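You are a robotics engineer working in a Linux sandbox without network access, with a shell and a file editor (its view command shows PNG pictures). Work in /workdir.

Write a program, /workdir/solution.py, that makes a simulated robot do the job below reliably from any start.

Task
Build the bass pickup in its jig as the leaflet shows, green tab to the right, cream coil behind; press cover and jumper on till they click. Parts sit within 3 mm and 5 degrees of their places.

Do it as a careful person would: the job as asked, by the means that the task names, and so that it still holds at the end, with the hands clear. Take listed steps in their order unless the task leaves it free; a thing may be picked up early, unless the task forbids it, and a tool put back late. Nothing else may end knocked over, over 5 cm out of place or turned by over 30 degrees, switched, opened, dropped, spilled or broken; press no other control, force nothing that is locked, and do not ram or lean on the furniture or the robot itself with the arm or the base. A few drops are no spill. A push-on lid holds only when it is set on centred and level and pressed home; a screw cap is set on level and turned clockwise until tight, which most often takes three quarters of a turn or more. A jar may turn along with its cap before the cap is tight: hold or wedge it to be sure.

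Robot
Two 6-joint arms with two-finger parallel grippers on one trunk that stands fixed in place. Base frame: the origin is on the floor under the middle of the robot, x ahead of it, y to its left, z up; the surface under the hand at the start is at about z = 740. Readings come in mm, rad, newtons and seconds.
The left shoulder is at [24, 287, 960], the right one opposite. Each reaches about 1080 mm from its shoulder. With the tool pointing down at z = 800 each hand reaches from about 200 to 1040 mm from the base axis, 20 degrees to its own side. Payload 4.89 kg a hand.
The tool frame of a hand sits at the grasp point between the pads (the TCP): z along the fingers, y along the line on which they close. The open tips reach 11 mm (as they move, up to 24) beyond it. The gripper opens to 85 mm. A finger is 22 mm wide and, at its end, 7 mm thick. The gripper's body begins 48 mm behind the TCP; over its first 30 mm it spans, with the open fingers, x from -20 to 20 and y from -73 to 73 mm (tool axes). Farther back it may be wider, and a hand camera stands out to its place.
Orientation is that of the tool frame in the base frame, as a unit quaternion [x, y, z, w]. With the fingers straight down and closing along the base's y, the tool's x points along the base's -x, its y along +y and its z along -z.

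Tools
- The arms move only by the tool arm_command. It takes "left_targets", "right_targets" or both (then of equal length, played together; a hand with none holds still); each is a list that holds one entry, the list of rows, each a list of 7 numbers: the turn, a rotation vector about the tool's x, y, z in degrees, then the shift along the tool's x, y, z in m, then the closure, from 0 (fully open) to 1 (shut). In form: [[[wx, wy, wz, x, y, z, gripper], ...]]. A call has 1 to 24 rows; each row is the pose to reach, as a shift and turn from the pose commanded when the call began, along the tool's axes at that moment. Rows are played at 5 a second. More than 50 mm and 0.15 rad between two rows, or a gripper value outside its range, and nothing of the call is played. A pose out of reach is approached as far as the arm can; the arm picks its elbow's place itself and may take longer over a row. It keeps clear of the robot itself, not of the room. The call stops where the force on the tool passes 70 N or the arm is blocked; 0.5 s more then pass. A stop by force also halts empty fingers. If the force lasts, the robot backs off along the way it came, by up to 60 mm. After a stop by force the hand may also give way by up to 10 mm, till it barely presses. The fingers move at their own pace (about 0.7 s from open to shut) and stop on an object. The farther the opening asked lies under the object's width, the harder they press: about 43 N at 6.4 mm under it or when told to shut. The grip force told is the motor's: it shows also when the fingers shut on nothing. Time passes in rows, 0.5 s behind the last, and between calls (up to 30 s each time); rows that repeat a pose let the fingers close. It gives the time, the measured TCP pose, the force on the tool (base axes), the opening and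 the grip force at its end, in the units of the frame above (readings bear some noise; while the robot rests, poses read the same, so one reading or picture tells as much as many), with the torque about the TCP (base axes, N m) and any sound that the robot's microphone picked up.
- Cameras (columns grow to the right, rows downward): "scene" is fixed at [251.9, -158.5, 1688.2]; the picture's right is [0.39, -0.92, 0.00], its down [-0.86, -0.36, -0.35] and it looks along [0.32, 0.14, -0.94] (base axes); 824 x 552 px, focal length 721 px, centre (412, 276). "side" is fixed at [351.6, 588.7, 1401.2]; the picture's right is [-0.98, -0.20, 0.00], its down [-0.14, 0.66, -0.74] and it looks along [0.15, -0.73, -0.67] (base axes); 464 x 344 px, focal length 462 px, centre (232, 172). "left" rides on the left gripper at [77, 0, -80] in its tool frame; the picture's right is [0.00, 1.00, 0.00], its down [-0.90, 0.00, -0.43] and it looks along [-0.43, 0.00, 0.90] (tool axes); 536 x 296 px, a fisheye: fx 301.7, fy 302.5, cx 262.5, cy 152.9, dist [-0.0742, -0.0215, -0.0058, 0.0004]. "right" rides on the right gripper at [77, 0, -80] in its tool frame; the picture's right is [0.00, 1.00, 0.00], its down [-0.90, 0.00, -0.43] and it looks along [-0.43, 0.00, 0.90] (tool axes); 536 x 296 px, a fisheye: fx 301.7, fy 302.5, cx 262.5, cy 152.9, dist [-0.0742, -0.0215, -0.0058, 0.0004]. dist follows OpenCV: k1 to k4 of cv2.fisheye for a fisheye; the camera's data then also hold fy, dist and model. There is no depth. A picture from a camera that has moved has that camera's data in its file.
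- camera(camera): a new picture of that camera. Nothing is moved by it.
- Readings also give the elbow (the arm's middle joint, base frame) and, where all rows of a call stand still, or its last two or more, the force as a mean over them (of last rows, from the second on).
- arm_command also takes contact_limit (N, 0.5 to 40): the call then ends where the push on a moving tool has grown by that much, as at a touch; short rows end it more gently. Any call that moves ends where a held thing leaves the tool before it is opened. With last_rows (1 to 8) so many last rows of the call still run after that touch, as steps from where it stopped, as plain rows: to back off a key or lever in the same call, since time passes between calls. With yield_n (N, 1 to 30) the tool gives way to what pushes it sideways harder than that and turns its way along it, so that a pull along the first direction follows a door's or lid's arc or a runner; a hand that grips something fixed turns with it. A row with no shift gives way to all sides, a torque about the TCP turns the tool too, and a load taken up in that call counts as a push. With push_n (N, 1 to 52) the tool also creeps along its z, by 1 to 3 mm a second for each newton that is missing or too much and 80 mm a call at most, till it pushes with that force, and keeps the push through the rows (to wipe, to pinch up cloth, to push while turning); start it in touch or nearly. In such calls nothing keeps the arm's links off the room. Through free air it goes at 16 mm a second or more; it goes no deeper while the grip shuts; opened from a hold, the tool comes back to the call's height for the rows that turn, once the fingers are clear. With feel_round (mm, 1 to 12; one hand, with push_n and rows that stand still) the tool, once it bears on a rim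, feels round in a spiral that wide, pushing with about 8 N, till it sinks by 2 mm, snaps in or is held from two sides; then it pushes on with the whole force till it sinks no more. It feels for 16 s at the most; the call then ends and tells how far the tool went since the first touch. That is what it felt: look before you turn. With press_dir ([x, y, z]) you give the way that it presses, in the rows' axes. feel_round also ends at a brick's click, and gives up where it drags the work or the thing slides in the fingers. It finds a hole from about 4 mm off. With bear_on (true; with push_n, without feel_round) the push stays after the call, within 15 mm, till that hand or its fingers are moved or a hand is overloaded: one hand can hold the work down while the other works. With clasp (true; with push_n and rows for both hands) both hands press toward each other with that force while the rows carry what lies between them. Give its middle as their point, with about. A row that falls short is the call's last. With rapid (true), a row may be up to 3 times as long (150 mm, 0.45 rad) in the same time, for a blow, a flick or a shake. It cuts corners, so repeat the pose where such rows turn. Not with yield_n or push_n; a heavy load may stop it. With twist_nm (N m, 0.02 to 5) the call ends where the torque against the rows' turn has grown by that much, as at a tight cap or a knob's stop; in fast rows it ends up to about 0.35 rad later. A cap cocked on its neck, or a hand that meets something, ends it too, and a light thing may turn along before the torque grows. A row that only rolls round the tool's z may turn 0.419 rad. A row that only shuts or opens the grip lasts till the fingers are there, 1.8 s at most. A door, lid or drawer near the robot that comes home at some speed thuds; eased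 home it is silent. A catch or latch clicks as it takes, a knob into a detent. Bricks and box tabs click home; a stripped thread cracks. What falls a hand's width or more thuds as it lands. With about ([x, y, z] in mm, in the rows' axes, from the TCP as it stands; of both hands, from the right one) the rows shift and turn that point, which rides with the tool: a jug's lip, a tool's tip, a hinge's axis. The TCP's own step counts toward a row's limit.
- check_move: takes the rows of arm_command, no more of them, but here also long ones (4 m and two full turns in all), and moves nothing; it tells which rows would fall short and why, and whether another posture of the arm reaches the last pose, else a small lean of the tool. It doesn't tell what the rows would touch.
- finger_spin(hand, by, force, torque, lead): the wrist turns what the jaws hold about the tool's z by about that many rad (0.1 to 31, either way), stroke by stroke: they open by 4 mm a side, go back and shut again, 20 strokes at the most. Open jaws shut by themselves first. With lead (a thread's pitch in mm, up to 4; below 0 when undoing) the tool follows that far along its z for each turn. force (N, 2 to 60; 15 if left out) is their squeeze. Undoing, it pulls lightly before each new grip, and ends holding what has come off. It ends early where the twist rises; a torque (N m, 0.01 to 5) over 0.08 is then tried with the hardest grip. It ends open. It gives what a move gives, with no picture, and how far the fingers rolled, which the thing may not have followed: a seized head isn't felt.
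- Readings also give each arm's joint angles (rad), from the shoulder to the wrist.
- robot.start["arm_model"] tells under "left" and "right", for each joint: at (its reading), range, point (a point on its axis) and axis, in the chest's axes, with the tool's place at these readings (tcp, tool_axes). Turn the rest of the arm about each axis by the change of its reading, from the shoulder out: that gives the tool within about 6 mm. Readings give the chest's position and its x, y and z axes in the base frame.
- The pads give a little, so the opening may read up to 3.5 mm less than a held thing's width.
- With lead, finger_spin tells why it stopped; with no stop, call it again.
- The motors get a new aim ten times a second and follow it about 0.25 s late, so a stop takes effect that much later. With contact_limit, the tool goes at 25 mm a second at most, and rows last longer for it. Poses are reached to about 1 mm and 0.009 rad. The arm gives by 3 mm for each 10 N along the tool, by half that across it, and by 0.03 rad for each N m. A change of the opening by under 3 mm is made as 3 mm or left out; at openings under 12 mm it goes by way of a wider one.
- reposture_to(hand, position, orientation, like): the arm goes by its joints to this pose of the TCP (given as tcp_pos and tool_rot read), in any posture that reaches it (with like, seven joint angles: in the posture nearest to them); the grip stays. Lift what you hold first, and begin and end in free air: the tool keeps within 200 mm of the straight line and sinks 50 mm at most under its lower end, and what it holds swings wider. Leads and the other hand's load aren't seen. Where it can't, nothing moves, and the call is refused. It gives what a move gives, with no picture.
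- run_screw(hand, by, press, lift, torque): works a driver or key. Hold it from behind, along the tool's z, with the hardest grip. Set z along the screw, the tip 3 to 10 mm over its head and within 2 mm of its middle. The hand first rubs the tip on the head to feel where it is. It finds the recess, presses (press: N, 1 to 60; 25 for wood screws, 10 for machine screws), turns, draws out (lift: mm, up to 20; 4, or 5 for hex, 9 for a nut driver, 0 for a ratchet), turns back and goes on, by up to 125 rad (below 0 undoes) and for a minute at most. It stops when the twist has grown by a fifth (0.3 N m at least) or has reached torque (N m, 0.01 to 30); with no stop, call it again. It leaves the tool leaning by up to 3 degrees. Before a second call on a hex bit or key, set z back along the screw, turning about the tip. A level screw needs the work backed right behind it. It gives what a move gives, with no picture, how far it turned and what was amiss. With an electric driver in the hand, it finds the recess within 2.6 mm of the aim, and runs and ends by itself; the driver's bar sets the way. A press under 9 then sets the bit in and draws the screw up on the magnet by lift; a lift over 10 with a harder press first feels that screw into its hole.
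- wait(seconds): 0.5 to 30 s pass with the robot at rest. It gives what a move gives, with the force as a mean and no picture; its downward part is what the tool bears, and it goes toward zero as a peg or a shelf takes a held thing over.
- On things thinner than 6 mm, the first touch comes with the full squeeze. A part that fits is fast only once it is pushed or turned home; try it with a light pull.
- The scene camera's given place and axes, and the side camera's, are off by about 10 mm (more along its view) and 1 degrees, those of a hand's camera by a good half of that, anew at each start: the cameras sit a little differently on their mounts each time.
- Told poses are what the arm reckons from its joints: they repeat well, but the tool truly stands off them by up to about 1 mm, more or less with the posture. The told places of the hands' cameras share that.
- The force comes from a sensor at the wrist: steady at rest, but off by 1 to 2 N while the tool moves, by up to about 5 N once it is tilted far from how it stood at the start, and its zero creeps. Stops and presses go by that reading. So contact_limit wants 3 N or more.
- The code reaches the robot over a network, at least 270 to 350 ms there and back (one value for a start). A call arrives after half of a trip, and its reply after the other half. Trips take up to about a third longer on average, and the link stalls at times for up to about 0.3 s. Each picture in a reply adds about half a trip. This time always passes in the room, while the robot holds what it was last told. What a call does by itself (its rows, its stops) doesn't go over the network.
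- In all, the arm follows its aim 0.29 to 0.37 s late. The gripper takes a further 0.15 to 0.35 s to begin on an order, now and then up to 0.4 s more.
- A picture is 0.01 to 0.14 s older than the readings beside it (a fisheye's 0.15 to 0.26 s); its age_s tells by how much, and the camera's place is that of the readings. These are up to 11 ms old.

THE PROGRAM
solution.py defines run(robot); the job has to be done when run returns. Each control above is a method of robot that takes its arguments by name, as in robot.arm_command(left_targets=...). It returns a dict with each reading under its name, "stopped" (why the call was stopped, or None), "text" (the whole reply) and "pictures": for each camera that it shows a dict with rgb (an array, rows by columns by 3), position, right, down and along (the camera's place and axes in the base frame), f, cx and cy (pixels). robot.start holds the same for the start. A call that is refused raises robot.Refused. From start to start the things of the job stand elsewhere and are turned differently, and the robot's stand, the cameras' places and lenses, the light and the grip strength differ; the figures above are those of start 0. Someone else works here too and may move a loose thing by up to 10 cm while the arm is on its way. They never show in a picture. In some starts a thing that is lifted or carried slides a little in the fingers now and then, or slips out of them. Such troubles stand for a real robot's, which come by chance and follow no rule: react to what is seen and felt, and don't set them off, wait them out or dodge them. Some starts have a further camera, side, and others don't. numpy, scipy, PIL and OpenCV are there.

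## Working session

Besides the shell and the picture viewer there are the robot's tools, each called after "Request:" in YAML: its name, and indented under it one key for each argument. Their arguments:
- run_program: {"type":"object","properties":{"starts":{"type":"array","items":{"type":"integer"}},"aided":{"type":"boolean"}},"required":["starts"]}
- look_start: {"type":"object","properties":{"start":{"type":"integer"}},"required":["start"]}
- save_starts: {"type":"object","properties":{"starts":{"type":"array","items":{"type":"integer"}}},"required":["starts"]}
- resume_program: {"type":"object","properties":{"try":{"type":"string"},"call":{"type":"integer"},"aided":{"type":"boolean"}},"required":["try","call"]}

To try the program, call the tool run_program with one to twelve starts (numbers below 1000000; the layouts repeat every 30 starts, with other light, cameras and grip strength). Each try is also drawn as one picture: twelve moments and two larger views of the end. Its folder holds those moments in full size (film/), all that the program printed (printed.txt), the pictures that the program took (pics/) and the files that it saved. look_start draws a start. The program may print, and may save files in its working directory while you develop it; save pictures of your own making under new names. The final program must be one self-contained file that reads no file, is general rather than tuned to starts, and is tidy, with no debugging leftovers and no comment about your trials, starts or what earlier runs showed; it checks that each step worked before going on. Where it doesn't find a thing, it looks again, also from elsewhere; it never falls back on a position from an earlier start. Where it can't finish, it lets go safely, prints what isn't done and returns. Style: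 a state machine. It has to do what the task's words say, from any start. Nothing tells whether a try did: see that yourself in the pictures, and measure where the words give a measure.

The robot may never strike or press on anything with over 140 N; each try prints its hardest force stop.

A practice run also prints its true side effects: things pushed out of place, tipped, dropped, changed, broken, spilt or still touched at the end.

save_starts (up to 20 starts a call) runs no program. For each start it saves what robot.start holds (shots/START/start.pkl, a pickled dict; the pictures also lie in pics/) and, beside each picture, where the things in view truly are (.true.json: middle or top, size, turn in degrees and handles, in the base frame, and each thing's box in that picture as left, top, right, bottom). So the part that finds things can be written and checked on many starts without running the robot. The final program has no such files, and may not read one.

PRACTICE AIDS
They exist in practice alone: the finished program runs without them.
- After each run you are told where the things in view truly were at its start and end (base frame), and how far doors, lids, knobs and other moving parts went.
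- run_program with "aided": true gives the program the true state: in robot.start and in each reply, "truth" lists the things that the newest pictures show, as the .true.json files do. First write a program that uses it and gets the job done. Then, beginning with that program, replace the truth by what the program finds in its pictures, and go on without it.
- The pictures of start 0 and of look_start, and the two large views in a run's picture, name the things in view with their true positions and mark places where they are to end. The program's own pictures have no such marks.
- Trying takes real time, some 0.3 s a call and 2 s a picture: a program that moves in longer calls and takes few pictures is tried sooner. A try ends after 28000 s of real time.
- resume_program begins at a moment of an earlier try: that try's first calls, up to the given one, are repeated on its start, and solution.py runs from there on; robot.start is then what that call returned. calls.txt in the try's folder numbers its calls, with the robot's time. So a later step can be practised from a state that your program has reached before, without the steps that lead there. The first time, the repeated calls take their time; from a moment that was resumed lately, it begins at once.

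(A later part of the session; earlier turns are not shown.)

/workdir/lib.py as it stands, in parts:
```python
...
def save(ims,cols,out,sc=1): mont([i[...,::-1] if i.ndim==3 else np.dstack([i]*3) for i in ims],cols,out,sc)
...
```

Request:
run_program:
  starts: [1012,1013,1014,1015,1016,1017,1018,1019,1020,1021,1022,1023]
  aided: false

```text
start 1012: the program ran to its end; ended at 855 s after 412 calls; force stops 0; side effects: none; picture: runs/041_start1012/film.png
truly, at the start (base frame, mm): brass base plate middle [607.0, 138.0, 763.0], turned -90.0 degrees; bar magnet middle [543.0, 146.0, 753.0], turned -80.0 degrees; cream wound coil middle [687.0, -252.0, 746.0], turned -75.0 degrees; black wound coil middle [608.0, -232.0, 746.0], turned -106.0 degrees; steel pole piece middle [513.0, 56.0, 751.0], turned -74.0 degrees; steel pole piece middle [527.0, -25.0, 751.0], turned 86.0 degrees; steel pole piece middle [559.0, -32.0, 751.0], turned 173.0 degrees; steel pole piece middle [536.0, 1.0, 751.0], turned -74.0 degrees; steel pole piece middle [622.0, -149.0, 751.0], turned -99.0 degrees; steel pole piece middle [545.0, -228.0, 751.0], turned -86.0 degrees; steel pole piece middle [542.0, -92.0, 751.0], turned -85.0 degrees; steel pole piece middle [419.0, -76.0, 751.0], turned 121.0 degrees; black pickup cover middle [694.0, 174.0, 750.0], turned -90.0 degrees; red jumper middle [574.0, -306.0, 746.0], turned 109.0 degrees; blue wax stick middle [557.0, 317.0, 771.0], turned -90.0 degrees; white polish bottle middle [499.0, 323.0, 788.0], turned -90.0 degrees
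truly, at the end (base frame, mm): brass base plate middle [635.0, -50.0, 766.0], turned -90.0 degrees; bar magnet middle [635.0, -40.0, 759.0], turned 90.0 degrees; cream wound coil middle [646.0, -40.0, 768.0], turned -90.0 degrees; black wound coil middle [624.0, -41.0, 768.0], turned -90.0 degrees; steel pole piece middle [646.0, -49.0, 768.0], turned -42.0 degrees; steel pole piece middle [624.0, -31.0, 768.0], turned 62.0 degrees; steel pole piece middle [624.0, -50.0, 768.0], turned 151.0 degrees; steel pole piece middle [646.0, -68.0, 768.0], turned -40.0 degrees; steel pole piece middle [646.0, -31.0, 768.0], turned -122.0 degrees; steel pole piece middle [624.0, -69.0, 768.0], turned -93.0 degrees; steel pole piece middle [646.0, -12.0, 768.0], turned -90.0 degrees; steel pole piece middle [624.0, -12.0, 768.0], turned 90.0 degrees; black pickup cover middle [635.0, -40.0, 767.0], turned -90.0 degrees; red jumper middle [635.0, -100.0, 765.0], turned 90.0 degrees; brass bush middle [461.0, -520.0, 757.0], turned -90.0 degrees; walnut care case middle [447.0, 474.0, 764.0], turned -90.0 degrees
Setback: the lying jumper is not between the fingers
The pickup is built.

start 1013: the program ran to its end; ended at 811 s after 387 calls; force stops 0; side effects: none; picture: runs/041_start1013/film.png
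truly, at the start (base frame, mm): brass base plate middle [593.0, 171.0, 763.0], turned 87.0 degrees; bar magnet middle [541.0, 146.0, 753.0], turned -90.0 degrees; cream wound coil middle [695.0, -229.0, 746.0], turned -95.0 degrees; black wound coil middle [595.0, -217.0, 746.0], turned -114.0 degrees; steel pole piece middle [473.0, 212.0, 751.0], turned 140.0 degrees; steel pole piece middle [543.0, -97.0, 751.0], turned -156.0 degrees; steel pole piece middle [715.0, -75.0, 751.0], turned 155.0 degrees; steel pole piece middle [512.0, -175.0, 751.0], turned -34.0 degrees; steel pole piece middle [537.0, 70.0, 751.0], turned 67.0 degrees; steel pole piece middle [498.0, 61.0, 751.0], turned -20.0 degrees; steel pole piece middle [521.0, -304.0, 751.0], turned -139.0 degrees; steel pole piece middle [558.0, -8.0, 751.0], turned -137.0 degrees; black pickup cover middle [689.0, 172.0, 750.0], turned 98.0 degrees; red jumper middle [685.0, 87.0, 746.0], turned 177.0 degrees; white polish bottle middle [499.0, 323.0, 788.0], turned -90.0 degrees; tuner plate middle [673.0, -392.0, 746.0], turned -85.0 degrees
truly, at the end (base frame, mm): brass base plate middle [635.0, -50.0, 766.0], turned -90.0 degrees; bar magnet middle [636.0, -40.0, 759.0], turned 90.0 degrees; cream wound coil middle [646.0, -40.0, 768.0], turned -90.0 degrees; black wound coil middle [625.0, -41.0, 768.0], turned -90.0 degrees; steel pole piece middle [646.0, -50.0, 768.0], turned 146.0 degrees; steel pole piece middle [625.0, -31.0, 768.0], turned -180.0 degrees; steel pole piece middle [646.0, -12.0, 768.0], turned 148.0 degrees; steel pole piece middle [625.0, -12.0, 768.0], turned -54.0 degrees; steel pole piece middle [646.0, -68.0, 768.0], turned 90.0 degrees; steel pole piece middle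 [646.0, -31.0, 768.0], turned 2.0 degrees; steel pole piece middle [625.0, -50.0, 768.0], turned -147.0 degrees; steel pole piece middle [625.0, -69.0, 768.0], turned -170.0 degrees; black pickup cover middle [635.0, -40.0, 767.0], turned 90.0 degrees; red jumper middle [635.0, -100.0, 765.0], turned 90.0 degrees; brass bush middle [461.0, -520.0, 757.0], turned -90.0 degrees; walnut care case middle [447.0, 474.0, 764.0], turned -90.0 degrees
The pickup is built.

start 1014: the program ran to its end; ended at 930 s after 457 calls; force stops 0; side effects: none; picture: runs/041_start1014/film.png
truly, at the start (base frame, mm): brass base plate middle [610.0, 190.0, 763.0], turned -93.0 degrees; bar magnet middle [549.0, 197.0, 753.0], turned -102.0 degrees; cream wound coil middle [669.0, -173.0, 746.0], turned -89.0 degrees; black wound coil middle [548.0, -181.0, 746.0], turned -90.0 degrees; steel pole piece middle [545.0, 112.0, 751.0], turned -60.0 degrees; steel pole piece middle [528.0, -70.0, 751.0], turned 72.0 degrees; steel pole piece middle [565.0, 10.0, 745.0], turned 93.0 degrees; steel pole piece middle [643.0, 274.0, 751.0], turned 55.0 degrees; steel pole piece middle [505.0, 183.0, 745.0], turned 110.0 degrees; steel pole piece middle [460.0, 257.0, 751.0], turned -174.0 degrees; steel pole piece middle [602.0, -131.0, 751.0], turned 136.0 degrees; steel pole piece middle [718.0, -70.0, 751.0], turned 54.0 degrees; black pickup cover middle [698.0, 231.0, 750.0], turned 88.0 degrees; red jumper middle [548.0, 41.0, 746.0], turned -23.0 degrees; blue wax stick middle [557.0, 367.0, 771.0], turned -90.0 degrees; tuner plate middle [673.0, -342.0, 746.0], turned -85.0 degrees
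truly, at the end (base frame, mm): brass base plate middle [635.0, 0.0, 766.0], turned -90.0 degrees; bar magnet middle [635.0, 10.0, 759.0], turned -90.0 degrees; cream wound coil middle [646.0, 10.0, 768.0], turned -90.0 degrees; black wound coil middle [625.0, 9.0, 768.0], turned -90.0 degrees; steel pole piece middle [646.0, 19.0, 768.0], turned -46.0 degrees; steel pole piece middle [624.0, 0.0, 768.0], turned 34.0 degrees; steel pole piece middle [646.0, -18.0, 768.0], turned -151.0 degrees; steel pole piece middle [646.0, 38.0, 768.0], turned 63.0 degrees; steel pole piece middle [646.0, 1.0, 768.0], turned -180.0 degrees; steel pole piece middle [625.0, -19.0, 768.0], turned -179.0 degrees; steel pole piece middle [624.0, 19.0, 768.0], turned 120.0 degrees; steel pole piece middle [624.0, 38.0, 768.0], turned 23.0 degrees; black pickup cover middle [635.0, 10.0, 767.0], turned 90.0 degrees; red jumper middle [635.0, -50.0, 765.0], turned -90.0 degrees; walnut care case middle [447.0, 524.0, 764.0], turned -90.0 degrees; brass bush middle [461.0, -520.0, 757.0], turned -90.0 degrees
Setback: the lying pole piece is not between the fingers
The pickup is built.

start 1015: the program ran to its end; ended at 909 s after 418 calls; force stops 0; side effects: none; picture: runs/041_start1015/film.png
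truly, at the start (base frame, mm): brass base plate middle [494.0, 148.0, 760.0], turned -87.0 degrees; bar magnet middle [589.0, 142.0, 753.0], turned -88.0 degrees; cream wound coil middle [704.0, -226.0, 746.0], turned -106.0 degrees; black wound coil middle [589.0, -200.0, 746.0], turned 110.0 degrees; steel pole piece middle [708.0, 54.0, 751.0], turned 22.0 degrees; steel pole piece middle [592.0, 66.0, 751.0], turned 176.0 degrees; steel pole piece middle [627.0, 161.0, 755.0], turned -167.0 degrees; steel pole piece middle [722.0, -109.0, 751.0], turned 22.0 degrees; steel pole piece middle [468.0, -274.0, 751.0], turned -58.0 degrees; steel pole piece middle [726.0, 81.0, 751.0], turned 114.0 degrees; steel pole piece middle [630.0, -129.0, 751.0], turned 160.0 degrees; steel pole piece middle [505.0, -142.0, 751.0], turned -115.0 degrees; black pickup cover middle [698.0, 158.0, 750.0], turned -99.0 degrees; red jumper middle [709.0, -65.0, 746.0], turned -96.0 degrees; black paste jar middle [611.0, 323.0, 761.0], turned -90.0 degrees; care kit leaflet middle [774.0, 548.0, 873.0], turned -90.0 degrees
truly, at the end (base frame, mm): brass base plate middle [635.0, -50.0, 766.0], turned -90.0 degrees; bar magnet middle [635.0, -40.0, 759.0], turned -90.0 degrees; cream wound coil middle [646.0, -41.0, 768.0], turned -90.0 degrees; black wound coil middle [625.0, -41.0, 768.0], turned 90.0 degrees; steel pole piece middle [646.0, -31.0, 768.0], turned 29.0 degrees; steel pole piece middle [646.0, -12.0, 768.0], turned -174.0 degrees; steel pole piece middle [646.0, -50.0, 768.0], turned -148.0 degrees; steel pole piece middle [625.0, -50.0, 768.0], turned 0.0 degrees; steel pole piece middle [624.0, -13.0, 768.0], turned -60.0 degrees; steel pole piece middle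 [624.0, -69.0, 768.0], turned 123.0 degrees; steel pole piece middle [646.0, -69.0, 768.0], turned 151.0 degrees; steel pole piece middle [625.0, -32.0, 768.0], turned -180.0 degrees; black pickup cover middle [635.0, -40.0, 767.0], turned -90.0 degrees; red jumper middle [635.0, -100.0, 765.0], turned 90.0 degrees; walnut care case middle [447.0, 474.0, 764.0], turned -90.0 degrees; brass bush middle [461.0, -520.0, 757.0], turned -90.0 degrees
Setback: the black coil is not between the fingers
The pickup is built.

start 1016: the program ran to its end; ended at 951 s after 448 calls; force stops 0; side effects: none; picture: runs/041_start1016/film.png
truly, at the start (base frame, mm): brass base plate middle [498.0, -83.0, 752.0], turned 127.0 degrees; bar magnet middle [485.0, 192.0, 753.0], turned -90.0 degrees; cream wound coil middle [628.0, -144.0, 746.0], turned 104.0 degrees; black wound coil middle [545.0, -215.0, 746.0], turned -89.0 degrees; steel pole piece middle [373.0, 109.0, 751.0], turned 123.0 degrees; steel pole piece middle [468.0, 105.0, 751.0], turned 4.0 degrees; steel pole piece middle [580.0, 136.0, 751.0], turned -80.0 degrees; steel pole piece middle [386.0, -117.0, 745.0], turned -88.0 degrees; steel pole piece middle [490.0, 46.0, 751.0], turned 143.0 degrees; steel pole piece middle [505.0, 118.0, 751.0], turned -162.0 degrees; steel pole piece middle [626.0, 134.0, 751.0], turned 93.0 degrees; steel pole piece middle [501.0, -195.0, 751.0], turned 94.0 degrees; black pickup cover middle [636.0, 226.0, 750.0], turned 101.0 degrees; red jumper middle [449.0, 0.0, 746.0], turned -94.0 degrees; black paste jar middle [561.0, 373.0, 761.0], turned -90.0 degrees; blue wax stick middle [507.0, 367.0, 771.0], turned -90.0 degrees
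truly, at the end (base frame, mm): brass base plate middle [585.0, 0.0, 766.0], turned -90.0 degrees; bar magnet middle [585.0, 10.0, 759.0], turned -90.0 degrees; cream wound coil middle [596.0, 9.0, 768.0], turned 90.0 degrees; black wound coil middle [575.0, 10.0, 768.0], turned -90.0 degrees; steel pole piece middle [574.0, 19.0, 768.0], turned -30.0 degrees; steel pole piece middle [574.0, -19.0, 768.0], turned 28.0 degrees; steel pole piece middle [596.0, 19.0, 768.0], turned 120.0 degrees; steel pole piece middle [596.0, -19.0, 768.0], turned -150.0 degrees; steel pole piece middle [596.0, 38.0, 768.0], turned -177.0 degrees; steel pole piece middle [574.0, 0.0, 768.0], turned -150.0 degrees; steel pole piece middle [596.0, 0.0, 768.0], turned 118.0 degrees; steel pole piece middle [574.0, 38.0, 768.0], turned 89.0 degrees; black pickup cover middle [585.0, 10.0, 767.0], turned 90.0 degrees; red jumper middle [585.0, -50.0, 765.0], turned 90.0 degrees; brass bush middle [411.0, -520.0, 757.0], turned -90.0 degrees; brass bush middle [411.0, -470.0, 757.0], turned -90.0 degrees
Setback: the lying pole piece is not between the fingers
The pickup is built.

start 1017: the program ran to its end; ended at 883 s after 408 calls; force stops 0; side effects: none; picture: runs/041_start1017/film.png
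truly, at the start (base frame, mm): brass base plate middle [552.0, 194.0, 763.0], turned -89.0 degrees; bar magnet middle [491.0, 196.0, 753.0], turned -90.0 degrees; cream wound coil middle [664.0, -189.0, 746.0], turned -81.0 degrees; black wound coil middle [596.0, -152.0, 746.0], turned -88.0 degrees; steel pole piece middle [570.0, -95.0, 745.0], turned 4.0 degrees; steel pole piece middle [659.0, -112.0, 751.0], turned -62.0 degrees; steel pole piece middle [475.0, -45.0, 751.0], turned -54.0 degrees; steel pole piece middle [506.0, -154.0, 751.0], turned 162.0 degrees; steel pole piece middle [352.0, -103.0, 751.0], turned -154.0 degrees; steel pole piece middle [518.0, -94.0, 751.0], turned 140.0 degrees; steel pole piece middle [379.0, -74.0, 751.0], turned 37.0 degrees; steel pole piece middle [554.0, -120.0, 751.0], turned -61.0 degrees; black pickup cover middle [640.0, 201.0, 750.0], turned -94.0 degrees; red jumper middle [440.0, -214.0, 746.0], turned -63.0 degrees; tuner plate middle [623.0, -341.0, 746.0], turned -85.0 degrees; tuner plate middle [623.0, -430.0, 746.0], turned -92.0 degrees
truly, at the end (base frame, mm): brass base plate middle [585.0, 0.0, 766.0], turned -90.0 degrees; bar magnet middle [585.0, 10.0, 759.0], turned -90.0 degrees; cream wound coil middle [596.0, 10.0, 768.0], turned -90.0 degrees; black wound coil middle [574.0, 10.0, 768.0], turned -90.0 degrees; steel pole piece middle [596.0, -18.0, 768.0], turned -120.0 degrees; steel pole piece middle [574.0, 19.0, 768.0], turned -79.0 degrees; steel pole piece middle [574.0, -18.0, 768.0], turned -93.0 degrees; steel pole piece middle [596.0, 20.0, 768.0], turned 150.0 degrees; steel pole piece middle [596.0, 1.0, 768.0], turned -178.0 degrees; steel pole piece middle [574.0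, 0.0, 768.0], turned 117.0 degrees; steel pole piece middle [596.0, 39.0, 768.0], turned -2.0 degrees; steel pole piece middle [574.0, 38.0, 768.0], turned -49.0 degrees; black pickup cover middle [585.0, 10.0, 767.0], turned -89.0 degrees; red jumper middle [585.0, -50.0, 765.0], turned -90.0 degrees; brass bush middle [411.0, -520.0, 757.0], turned -90.0 degrees; brass bush middle [411.0, -470.0, 757.0], turned -90.0 degrees
The pickup is built.

start 1018: the program ran to its end; ended at 1018 s after 465 calls; force stops 0; side effects: none; picture: runs/041_start1018/film.png
truly, at the start (base frame, mm): brass base plate middle [528.0, -71.0, 752.0], turned 92.0 degrees; bar magnet middle [536.0, 144.0, 753.0], turned -88.0 degrees; cream wound coil middle [709.0, -264.0, 746.0], turned -92.0 degrees; black wound coil middle [610.0, -224.0, 746.0], turned -87.0 degrees; steel pole piece middle [425.0, -78.0, 751.0], turned -171.0 degrees; steel pole piece middle [556.0, 26.0, 751.0], turned 122.0 degrees; steel pole piece middle [584.0, -15.0, 751.0], turned -37.0 degrees; steel pole piece middle [648.0, -214.0, 751.0], turned -107.0 degrees; steel pole piece middle [482.0, -231.0, 751.0], turned 64.0 degrees; steel pole piece middle [638.0, 191.0, 755.0], turned -169.0 degrees; steel pole piece middle [424.0, 162.0, 751.0], turned 123.0 degrees; steel pole piece middle [555.0, -288.0, 751.0], turned -26.0 degrees; black pickup cover middle [695.0, 141.0, 750.0], turned -83.0 degrees; red jumper middle [711.0, 34.0, 746.0], turned 66.0 degrees; white polish bottle middle [499.0, 323.0, 788.0], turned -90.0 degrees; blue wax stick middle [557.0, 317.0, 771.0], turned -90.0 degrees
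truly, at the end (base frame, mm): brass base plate middle [635.0, -50.0, 766.0], turned -90.0 degrees; bar magnet middle [635.0, -40.0, 759.0], turned -90.0 degrees; cream wound coil middle [646.0, -40.0, 768.0], turned -90.0 degrees; black wound coil middle [624.0, -40.0, 768.0], turned -90.0 degrees; steel pole piece middle [625.0, -68.0, 768.0], turned 150.0 degrees; steel pole piece middle [646.0, -12.0, 768.0], turned 150.0 degrees; steel pole piece middle [646.0, -69.0, 768.0], turned -60.0 degrees; steel pole piece middle [624.0, -12.0, 768.0], turned 60.0 degrees; steel pole piece middle [625.0, -50.0, 768.0], turned -120.0 degrees; steel pole piece middle [646.0, -50.0, 768.0], turned -149.0 degrees; steel pole piece middle [646.0, -31.0, 768.0], turned 145.0 degrees; steel pole piece middle [625.0, -31.0, 768.0], turned -31.0 degrees; black pickup cover middle [635.0, -40.0, 767.0], turned -89.0 degrees; red jumper middle [635.0, -100.0, 765.0], turned 89.0 degrees; brass bush middle [461.0, -520.0, 757.0], turned -90.0 degrees; walnut care case middle [447.0, 474.0, 764.0], turned -90.0 degrees
Setback: the fingers met something on their way to the cream coil
Setback: the cover has slid in the fingers
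The pickup is built.

start 1019: the program ran to its end; ended at 751 s after 378 calls; force stops 0; side effects: none; picture: runs/041_start1019/film.png
truly, at the start (base frame, mm): brass base plate middle [555.0, 348.0, 760.0], turned 91.0 degrees; bar magnet middle [486.0, 295.0, 753.0], turned -97.0 degrees; cream wound coil middle [623.0, -110.0, 746.0], turned -98.0 degrees; black wound coil middle [472.0, -65.0, 746.0], turned -121.0 degrees; steel pole piece middle [569.0, 222.0, 751.0], turned -131.0 degrees; steel pole piece middle [553.0, -78.0, 751.0], turned 104.0 degrees; steel pole piece middle [486.0, 89.0, 751.0], turned -144.0 degrees; steel pole piece middle [447.0, 76.0, 751.0], turned 107.0 degrees; steel pole piece middle [391.0, 182.0, 751.0], turned 87.0 degrees; steel pole piece middle [504.0, -164.0, 751.0], turned -154.0 degrees; steel pole piece middle [664.0, 106.0, 751.0], turned -161.0 degrees; steel pole piece middle [443.0, 196.0, 751.0], turned 155.0 degrees; black pickup cover middle [644.0, 272.0, 750.0], turned -91.0 degrees; red jumper middle [553.0, -3.0, 746.0], turned 129.0 degrees; pickup leaflet middle [787.0, 82.0, 873.0], turned -89.0 degrees; tuner plate middle [623.0, -242.0, 746.0], turned -85.0 degrees
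truly, at the end (base frame, mm): brass base plate middle [585.0, 100.0, 766.0], turned -90.0 degrees; bar magnet middle [585.0, 110.0, 759.0], turned -90.0 degrees; cream wound coil middle [596.0, 110.0, 768.0], turned -89.0 degrees; black wound coil middle [574.0, 110.0, 768.0], turned -90.0 degrees; steel pole piece middle [596.0, 139.0, 768.0], turned -117.0 degrees; steel pole piece middle [574.0, 119.0, 768.0], turned 90.0 degrees; steel pole piece middle [596.0, 120.0, 768.0], turned -124.0 degrees; steel pole piece middle [596.0, 82.0, 768.0], turned 144.0 degrees; steel pole piece middle [574.0, 100.0, 768.0], turned 97.0 degrees; steel pole piece middle [574.0, 139.0, 768.0], turned -178.0 degrees; steel pole piece middle [596.0, 101.0, 768.0], turned -150.0 degrees; steel pole piece middle [574.0, 82.0, 768.0], turned -177.0 degrees; black pickup cover middle [585.0, 110.0, 767.0], turned -90.0 degrees; red jumper middle [585.0, 50.0, 765.0], turned -90.0 degrees; white polish bottle middle [449.0, 473.0, 788.0], turned -90.0 degrees; brass slide middle [387.0, 467.0, 769.0], turned -90.0 degrees
The pickup is built.

start 1020: the program ran to its end; ended at 818 s after 415 calls; force stops 0; side effects: none; picture: runs/041_start1020/film.png
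truly, at the start (base frame, mm): brass base plate middle [445.0, 66.0, 761.0], turned -78.0 degrees; bar magnet middle [555.0, 143.0, 753.0], turned -83.0 degrees; cream wound coil middle [683.0, -227.0, 746.0], turned -74.0 degrees; black wound coil middle [630.0, -262.0, 746.0], turned -91.0 degrees; steel pole piece middle [482.0, 210.0, 751.0], turned -105.0 degrees; steel pole piece middle [577.0, -32.0, 751.0], turned -65.0 degrees; steel pole piece middle [582.0, -176.0, 751.0], turned -26.0 degrees; steel pole piece middle [661.0, -158.0, 751.0], turned -37.0 degrees; steel pole piece middle [582.0, -207.0, 751.0], turned 164.0 degrees; steel pole piece middle [540.0, 56.0, 751.0], turned -15.0 degrees; steel pole piece middle [621.0, -157.0, 751.0], turned 82.0 degrees; steel pole piece middle [544.0, -37.0, 751.0], turned 163.0 degrees; black pickup cover middle [675.0, 107.0, 750.0], turned -110.0 degrees; red jumper middle [559.0, -277.0, 746.0], turned -102.0 degrees; black paste jar middle [611.0, 323.0, 761.0], turned -90.0 degrees; blue wax stick middle [557.0, 317.0, 771.0], turned -90.0 degrees
truly, at the end (base frame, mm): brass base plate middle [635.0, -50.0, 766.0], turned -90.0 degrees; bar magnet middle [635.0, -41.0, 759.0], turned -90.0 degrees; cream wound coil middle [646.0, -41.0, 768.0], turned -90.0 degrees; black wound coil middle [625.0, -40.0, 768.0], turned -90.0 degrees; steel pole piece middle [646.0, -50.0, 768.0], turned -90.0 degrees; steel pole piece middle [646.0, -31.0, 768.0], turned -147.0 degrees; steel pole piece middle [624.0, -69.0, 768.0], turned -28.0 degrees; steel pole piece middle [625.0, -50.0, 768.0], turned -65.0 degrees; steel pole piece middle [625.0, -12.0, 768.0], turned -30.0 degrees; steel pole piece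 middle [646.0, -69.0, 768.0], turned 16.0 degrees; steel pole piece middle [625.0, -31.0, 768.0], turned 59.0 degrees; steel pole piece middle [646.0, -12.0, 768.0], turned 120.0 degrees; black pickup cover middle [635.0, -40.0, 767.0], turned -90.0 degrees; red jumper middle [635.0, -100.0, 765.0], turned 90.0 degrees; walnut care case middle [447.0, 474.0, 764.0], turned -90.0 degrees; brass bush middle [461.0, -520.0, 757.0], turned -90.0 degrees
Setback: the fingers met something on their way to the cover
The pickup is built.

start 1021: the program ran to its end; ended at 779 s after 387 calls; force stops 0; side effects: none; picture: runs/041_start1021/film.png
truly, at the start (base frame, mm): brass base plate middle [431.0, 208.0, 758.0], turned 96.0 degrees; bar magnet middle [562.0, 196.0, 753.0], turned -84.0 degrees; cream wound coil middle [696.0, -120.0, 746.0], turned -104.0 degrees; black wound coil middle [569.0, -163.0, 746.0], turned -89.0 degrees; steel pole piece middle [592.0, 111.0, 751.0], turned -59.0 degrees; steel pole piece middle [553.0, 18.0, 751.0], turned 69.0 degrees; steel pole piece middle [545.0, -91.0, 751.0], turned -2.0 degrees; steel pole piece middle [534.0, 50.0, 751.0], turned 169.0 degrees; steel pole piece middle [520.0, -9.0, 751.0], turned 94.0 degrees; steel pole piece middle [525.0, 122.0, 751.0], turned 150.0 degrees; steel pole piece middle [658.0, -274.0, 751.0], turned 89.0 degrees; steel pole piece middle [423.0, 75.0, 751.0], turned 25.0 degrees; black pickup cover middle [773.0, 282.0, 750.0], turned 173.0 degrees; red jumper middle [642.0, -144.0, 746.0], turned -89.0 degrees; white polish bottle middle [499.0, 373.0, 788.0], turned -90.0 degrees; tuner plate middle [673.0, -342.0, 746.0], turned -85.0 degrees
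truly, at the end (base frame, mm): brass base plate middle [635.0, 0.0, 766.0], turned -90.0 degrees; bar magnet middle [635.0, 10.0, 759.0], turned -90.0 degrees; cream wound coil middle [646.0, 9.0, 768.0], turned -90.0 degrees; black wound coil middle [624.0, 9.0, 768.0], turned -90.0 degrees; steel pole piece middle [646.0, -20.0, 768.0], turned -60.0 degrees; steel pole piece middle [646.0, 19.0, 768.0], turned 86.0 degrees; steel pole piece middle [624.0, 0.0, 768.0], turned 157.0 degrees; steel pole piece middle [646.0, 0.0, 768.0], turned -151.0 degrees; steel pole piece middle [624.0, 19.0, 768.0], turned 58.0 degrees; steel pole piece middle [624.0, -19.0, 768.0], turned 164.0 degrees; steel pole piece middle [624.0, 38.0, 768.0], turned 90.0 degrees; steel pole piece middle [646.0, 38.0, 768.0], turned 63.0 degrees; black pickup cover middle [635.0, 10.0, 767.0], turned 90.0 degrees; red jumper middle [635.0, -50.0, 765.0], turned 90.0 degrees; brass bush middle [461.0, -520.0, 757.0], turned -90.0 degrees; brass bush middle [461.0, -470.0, 757.0], turned -90.0 degrees
The pickup is built.

start 1022: the program ran to its end; ended at 987 s after 474 calls; force stops 0; side effects: none; picture: runs/041_start1022/film.png
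truly, at the start (base frame, mm): brass base plate middle [542.0, 291.0, 761.0], turned -94.0 degrees; bar magnet middle [491.0, 246.0, 753.0], turned -90.0 degrees; cream wound coil middle [634.0, -119.0, 746.0], turned -77.0 degrees; black wound coil middle [531.0, -93.0, 746.0], turned -109.0 degrees; steel pole piece middle [376.0, 45.0, 751.0], turned 29.0 degrees; steel pole piece middle [373.0, 172.0, 751.0], turned 50.0 degrees; steel pole piece middle [670.0, 22.0, 751.0], turned 172.0 degrees; steel pole piece middle [661.0, 54.0, 751.0], turned 28.0 degrees; steel pole piece middle [558.0, -169.0, 751.0], turned 91.0 degrees; steel pole piece middle [459.0, -19.0, 751.0], turned -119.0 degrees; steel pole piece middle [578.0, -75.0, 751.0], turned 60.0 degrees; steel pole piece middle [550.0, 152.0, 751.0], turned -155.0 degrees; black pickup cover middle [642.0, 213.0, 750.0], turned -97.0 degrees; red jumper middle [655.0, -45.0, 746.0], turned -83.0 degrees; black paste jar middle [561.0, 423.0, 761.0], turned -90.0 degrees; blue wax stick middle [507.0, 417.0, 771.0], turned -90.0 degrees
truly, at the end (base frame, mm): brass base plate middle [585.0, 50.0, 766.0], turned -90.0 degrees; bar magnet middle [585.0, 60.0, 759.0], turned -90.0 degrees; cream wound coil middle [596.0, 60.0, 768.0], turned -90.0 degrees; black wound coil middle [575.0, 60.0, 768.0], turned -90.0 degrees; steel pole piece middle [596.0, 89.0, 768.0], turned -120.0 degrees; steel pole piece middle [575.0, 31.0, 768.0], turned 56.0 degrees; steel pole piece middle [596.0, 32.0, 768.0], turned -178.0 degrees; steel pole piece middle [596.0, 50.0, 768.0], turned 40.0 degrees; steel pole piece middle [575.0, 88.0, 768.0], turned 81.0 degrees; steel pole piece middle [574.0, 50.0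, 768.0], turned -120.0 degrees; steel pole piece middle [575.0, 69.0, 768.0], turned 46.0 degrees; steel pole piece middle [596.0, 70.0, 768.0], turned -147.0 degrees; black pickup cover middle [585.0, 60.0, 767.0], turned -90.0 degrees; red jumper middle [585.0, 0.0, 765.0], turned 91.0 degrees; white polish bottle middle [449.0, 423.0, 788.0], turned -90.0 degrees; brass slide middle [387.0, 417.0, 769.0], turned -90.0 degrees
Setback: the left hand did not get where it was sent (stopped in row 5 (left hand): the held thing left the tool; the commanded pose is now the measured one)
Setback: the pole piece is not on its seat
Setback: the lying jumper is not between the fingers
The pickup is built.

start 1023: the program ran to its end; ended at 869 s after 435 calls; force stops 0; side effects: none; picture: runs/041_start1023/film.png
truly, at the start (base frame, mm): brass base plate middle [608.0, 141.0, 763.0], turned -90.0 degrees; bar magnet middle [550.0, 150.0, 753.0], turned -98.0 degrees; cream wound coil middle [687.0, -246.0, 746.0], turned -93.0 degrees; black wound coil middle [614.0, -213.0, 746.0], turned -80.0 degrees; steel pole piece middle [490.0, -305.0, 751.0], turned -143.0 degrees; steel pole piece middle [670.0, -177.0, 751.0], turned 35.0 degrees; steel pole piece middle [533.0, -36.0, 751.0], turned 8.0 degrees; steel pole piece middle [551.0, -264.0, 751.0], turned -16.0 degrees; steel pole piece middle [562.0, -68.0, 751.0], turned -120.0 degrees; steel pole piece middle [518.0, 218.0, 751.0], turned 62.0 degrees; steel pole piece middle [423.0, -201.0, 751.0], turned 179.0 degrees; steel pole piece middle [490.0, 169.0, 751.0], turned -152.0 degrees; black pickup cover middle [805.0, 177.0, 750.0], turned -73.0 degrees; red jumper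 middle [551.0, -3.0, 746.0], turned 140.0 degrees; blue wax stick middle [557.0, 317.0, 771.0], turned -90.0 degrees; white polish bottle middle [499.0, 323.0, 788.0], turned -90.0 degrees
truly, at the end (base frame, mm): brass base plate middle [635.0, -50.0, 766.0], turned -90.0 degrees; bar magnet middle [635.0, -40.0, 759.0], turned 90.0 degrees; cream wound coil middle [646.0, -40.0, 768.0], turned -90.0 degrees; black wound coil middle [624.0, -40.0, 768.0], turned -90.0 degrees; steel pole piece middle [646.0, -12.0, 768.0], turned -153.0 degrees; steel pole piece middle [624.0, -31.0, 768.0], turned 27.0 degrees; steel pole piece middle [624.0, -68.0, 768.0], turned -31.0 degrees; steel pole piece middle [624.0, -12.0, 768.0], turned -16.0 degrees; steel pole piece middle [646.0, -31.0, 768.0], turned 42.0 degrees; steel pole piece middle [646.0, -69.0, 768.0], turned 79.0 degrees; steel pole piece middle [624.0, -50.0, 768.0], turned 162.0 degrees; steel pole piece middle [646.0, -50.0, 768.0], turned -139.0 degrees; black pickup cover middle [635.0, -40.0, 767.0], turned -90.0 degrees; red jumper middle [635.0, -100.0, 765.0], turned 90.0 degrees; walnut care case middle [447.0, 474.0, 764.0], turned -90.0 degrees; brass bush middle [461.0, -520.0, 757.0], turned -90.0 degrees
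Setback: the bar magnet does not go home
The pickup is built.
```

```bash
cd /workdir && ls runs/041_start1023 && python -c "
from PIL import Image
im=Image.open('runs/041_start1023/film.png');print(im.size)
w=1500; im=im.resize((w,int(im.size[1]*w/im.size[0]))); im.save('v/a.png')"; for d in runs/041_*; do echo $d $(grep -ci click $d/calls.txt); done; head -5 runs/041_start1023/calls.txt; tail -5 runs/041_start1023/calls.txt
```

```text
calls.txt
film
film.png
pics
printed.txt
solution.py
(1280, 1000)
runs/041_start1012 0
runs/041_start1013 0
runs/041_start1014 0
runs/041_start1015 0
runs/041_start1016 0
runs/041_start1017 0
runs/041_start1018 0
runs/041_start1019 0
runs/041_start1020 0
runs/041_start1021 0
runs/041_start1022 0
runs/041_start1023 0
1 3.2 s arm_command
2 6.1 s arm_command
3 10.4 s arm_command
4 10.7 s camera
5 15.3 s arm_command
431 857.4 s arm_command
432 860.1 s arm_command
433 861.5 s arm_command
434 867.4 s arm_command
435 868.5 s arm_command
```

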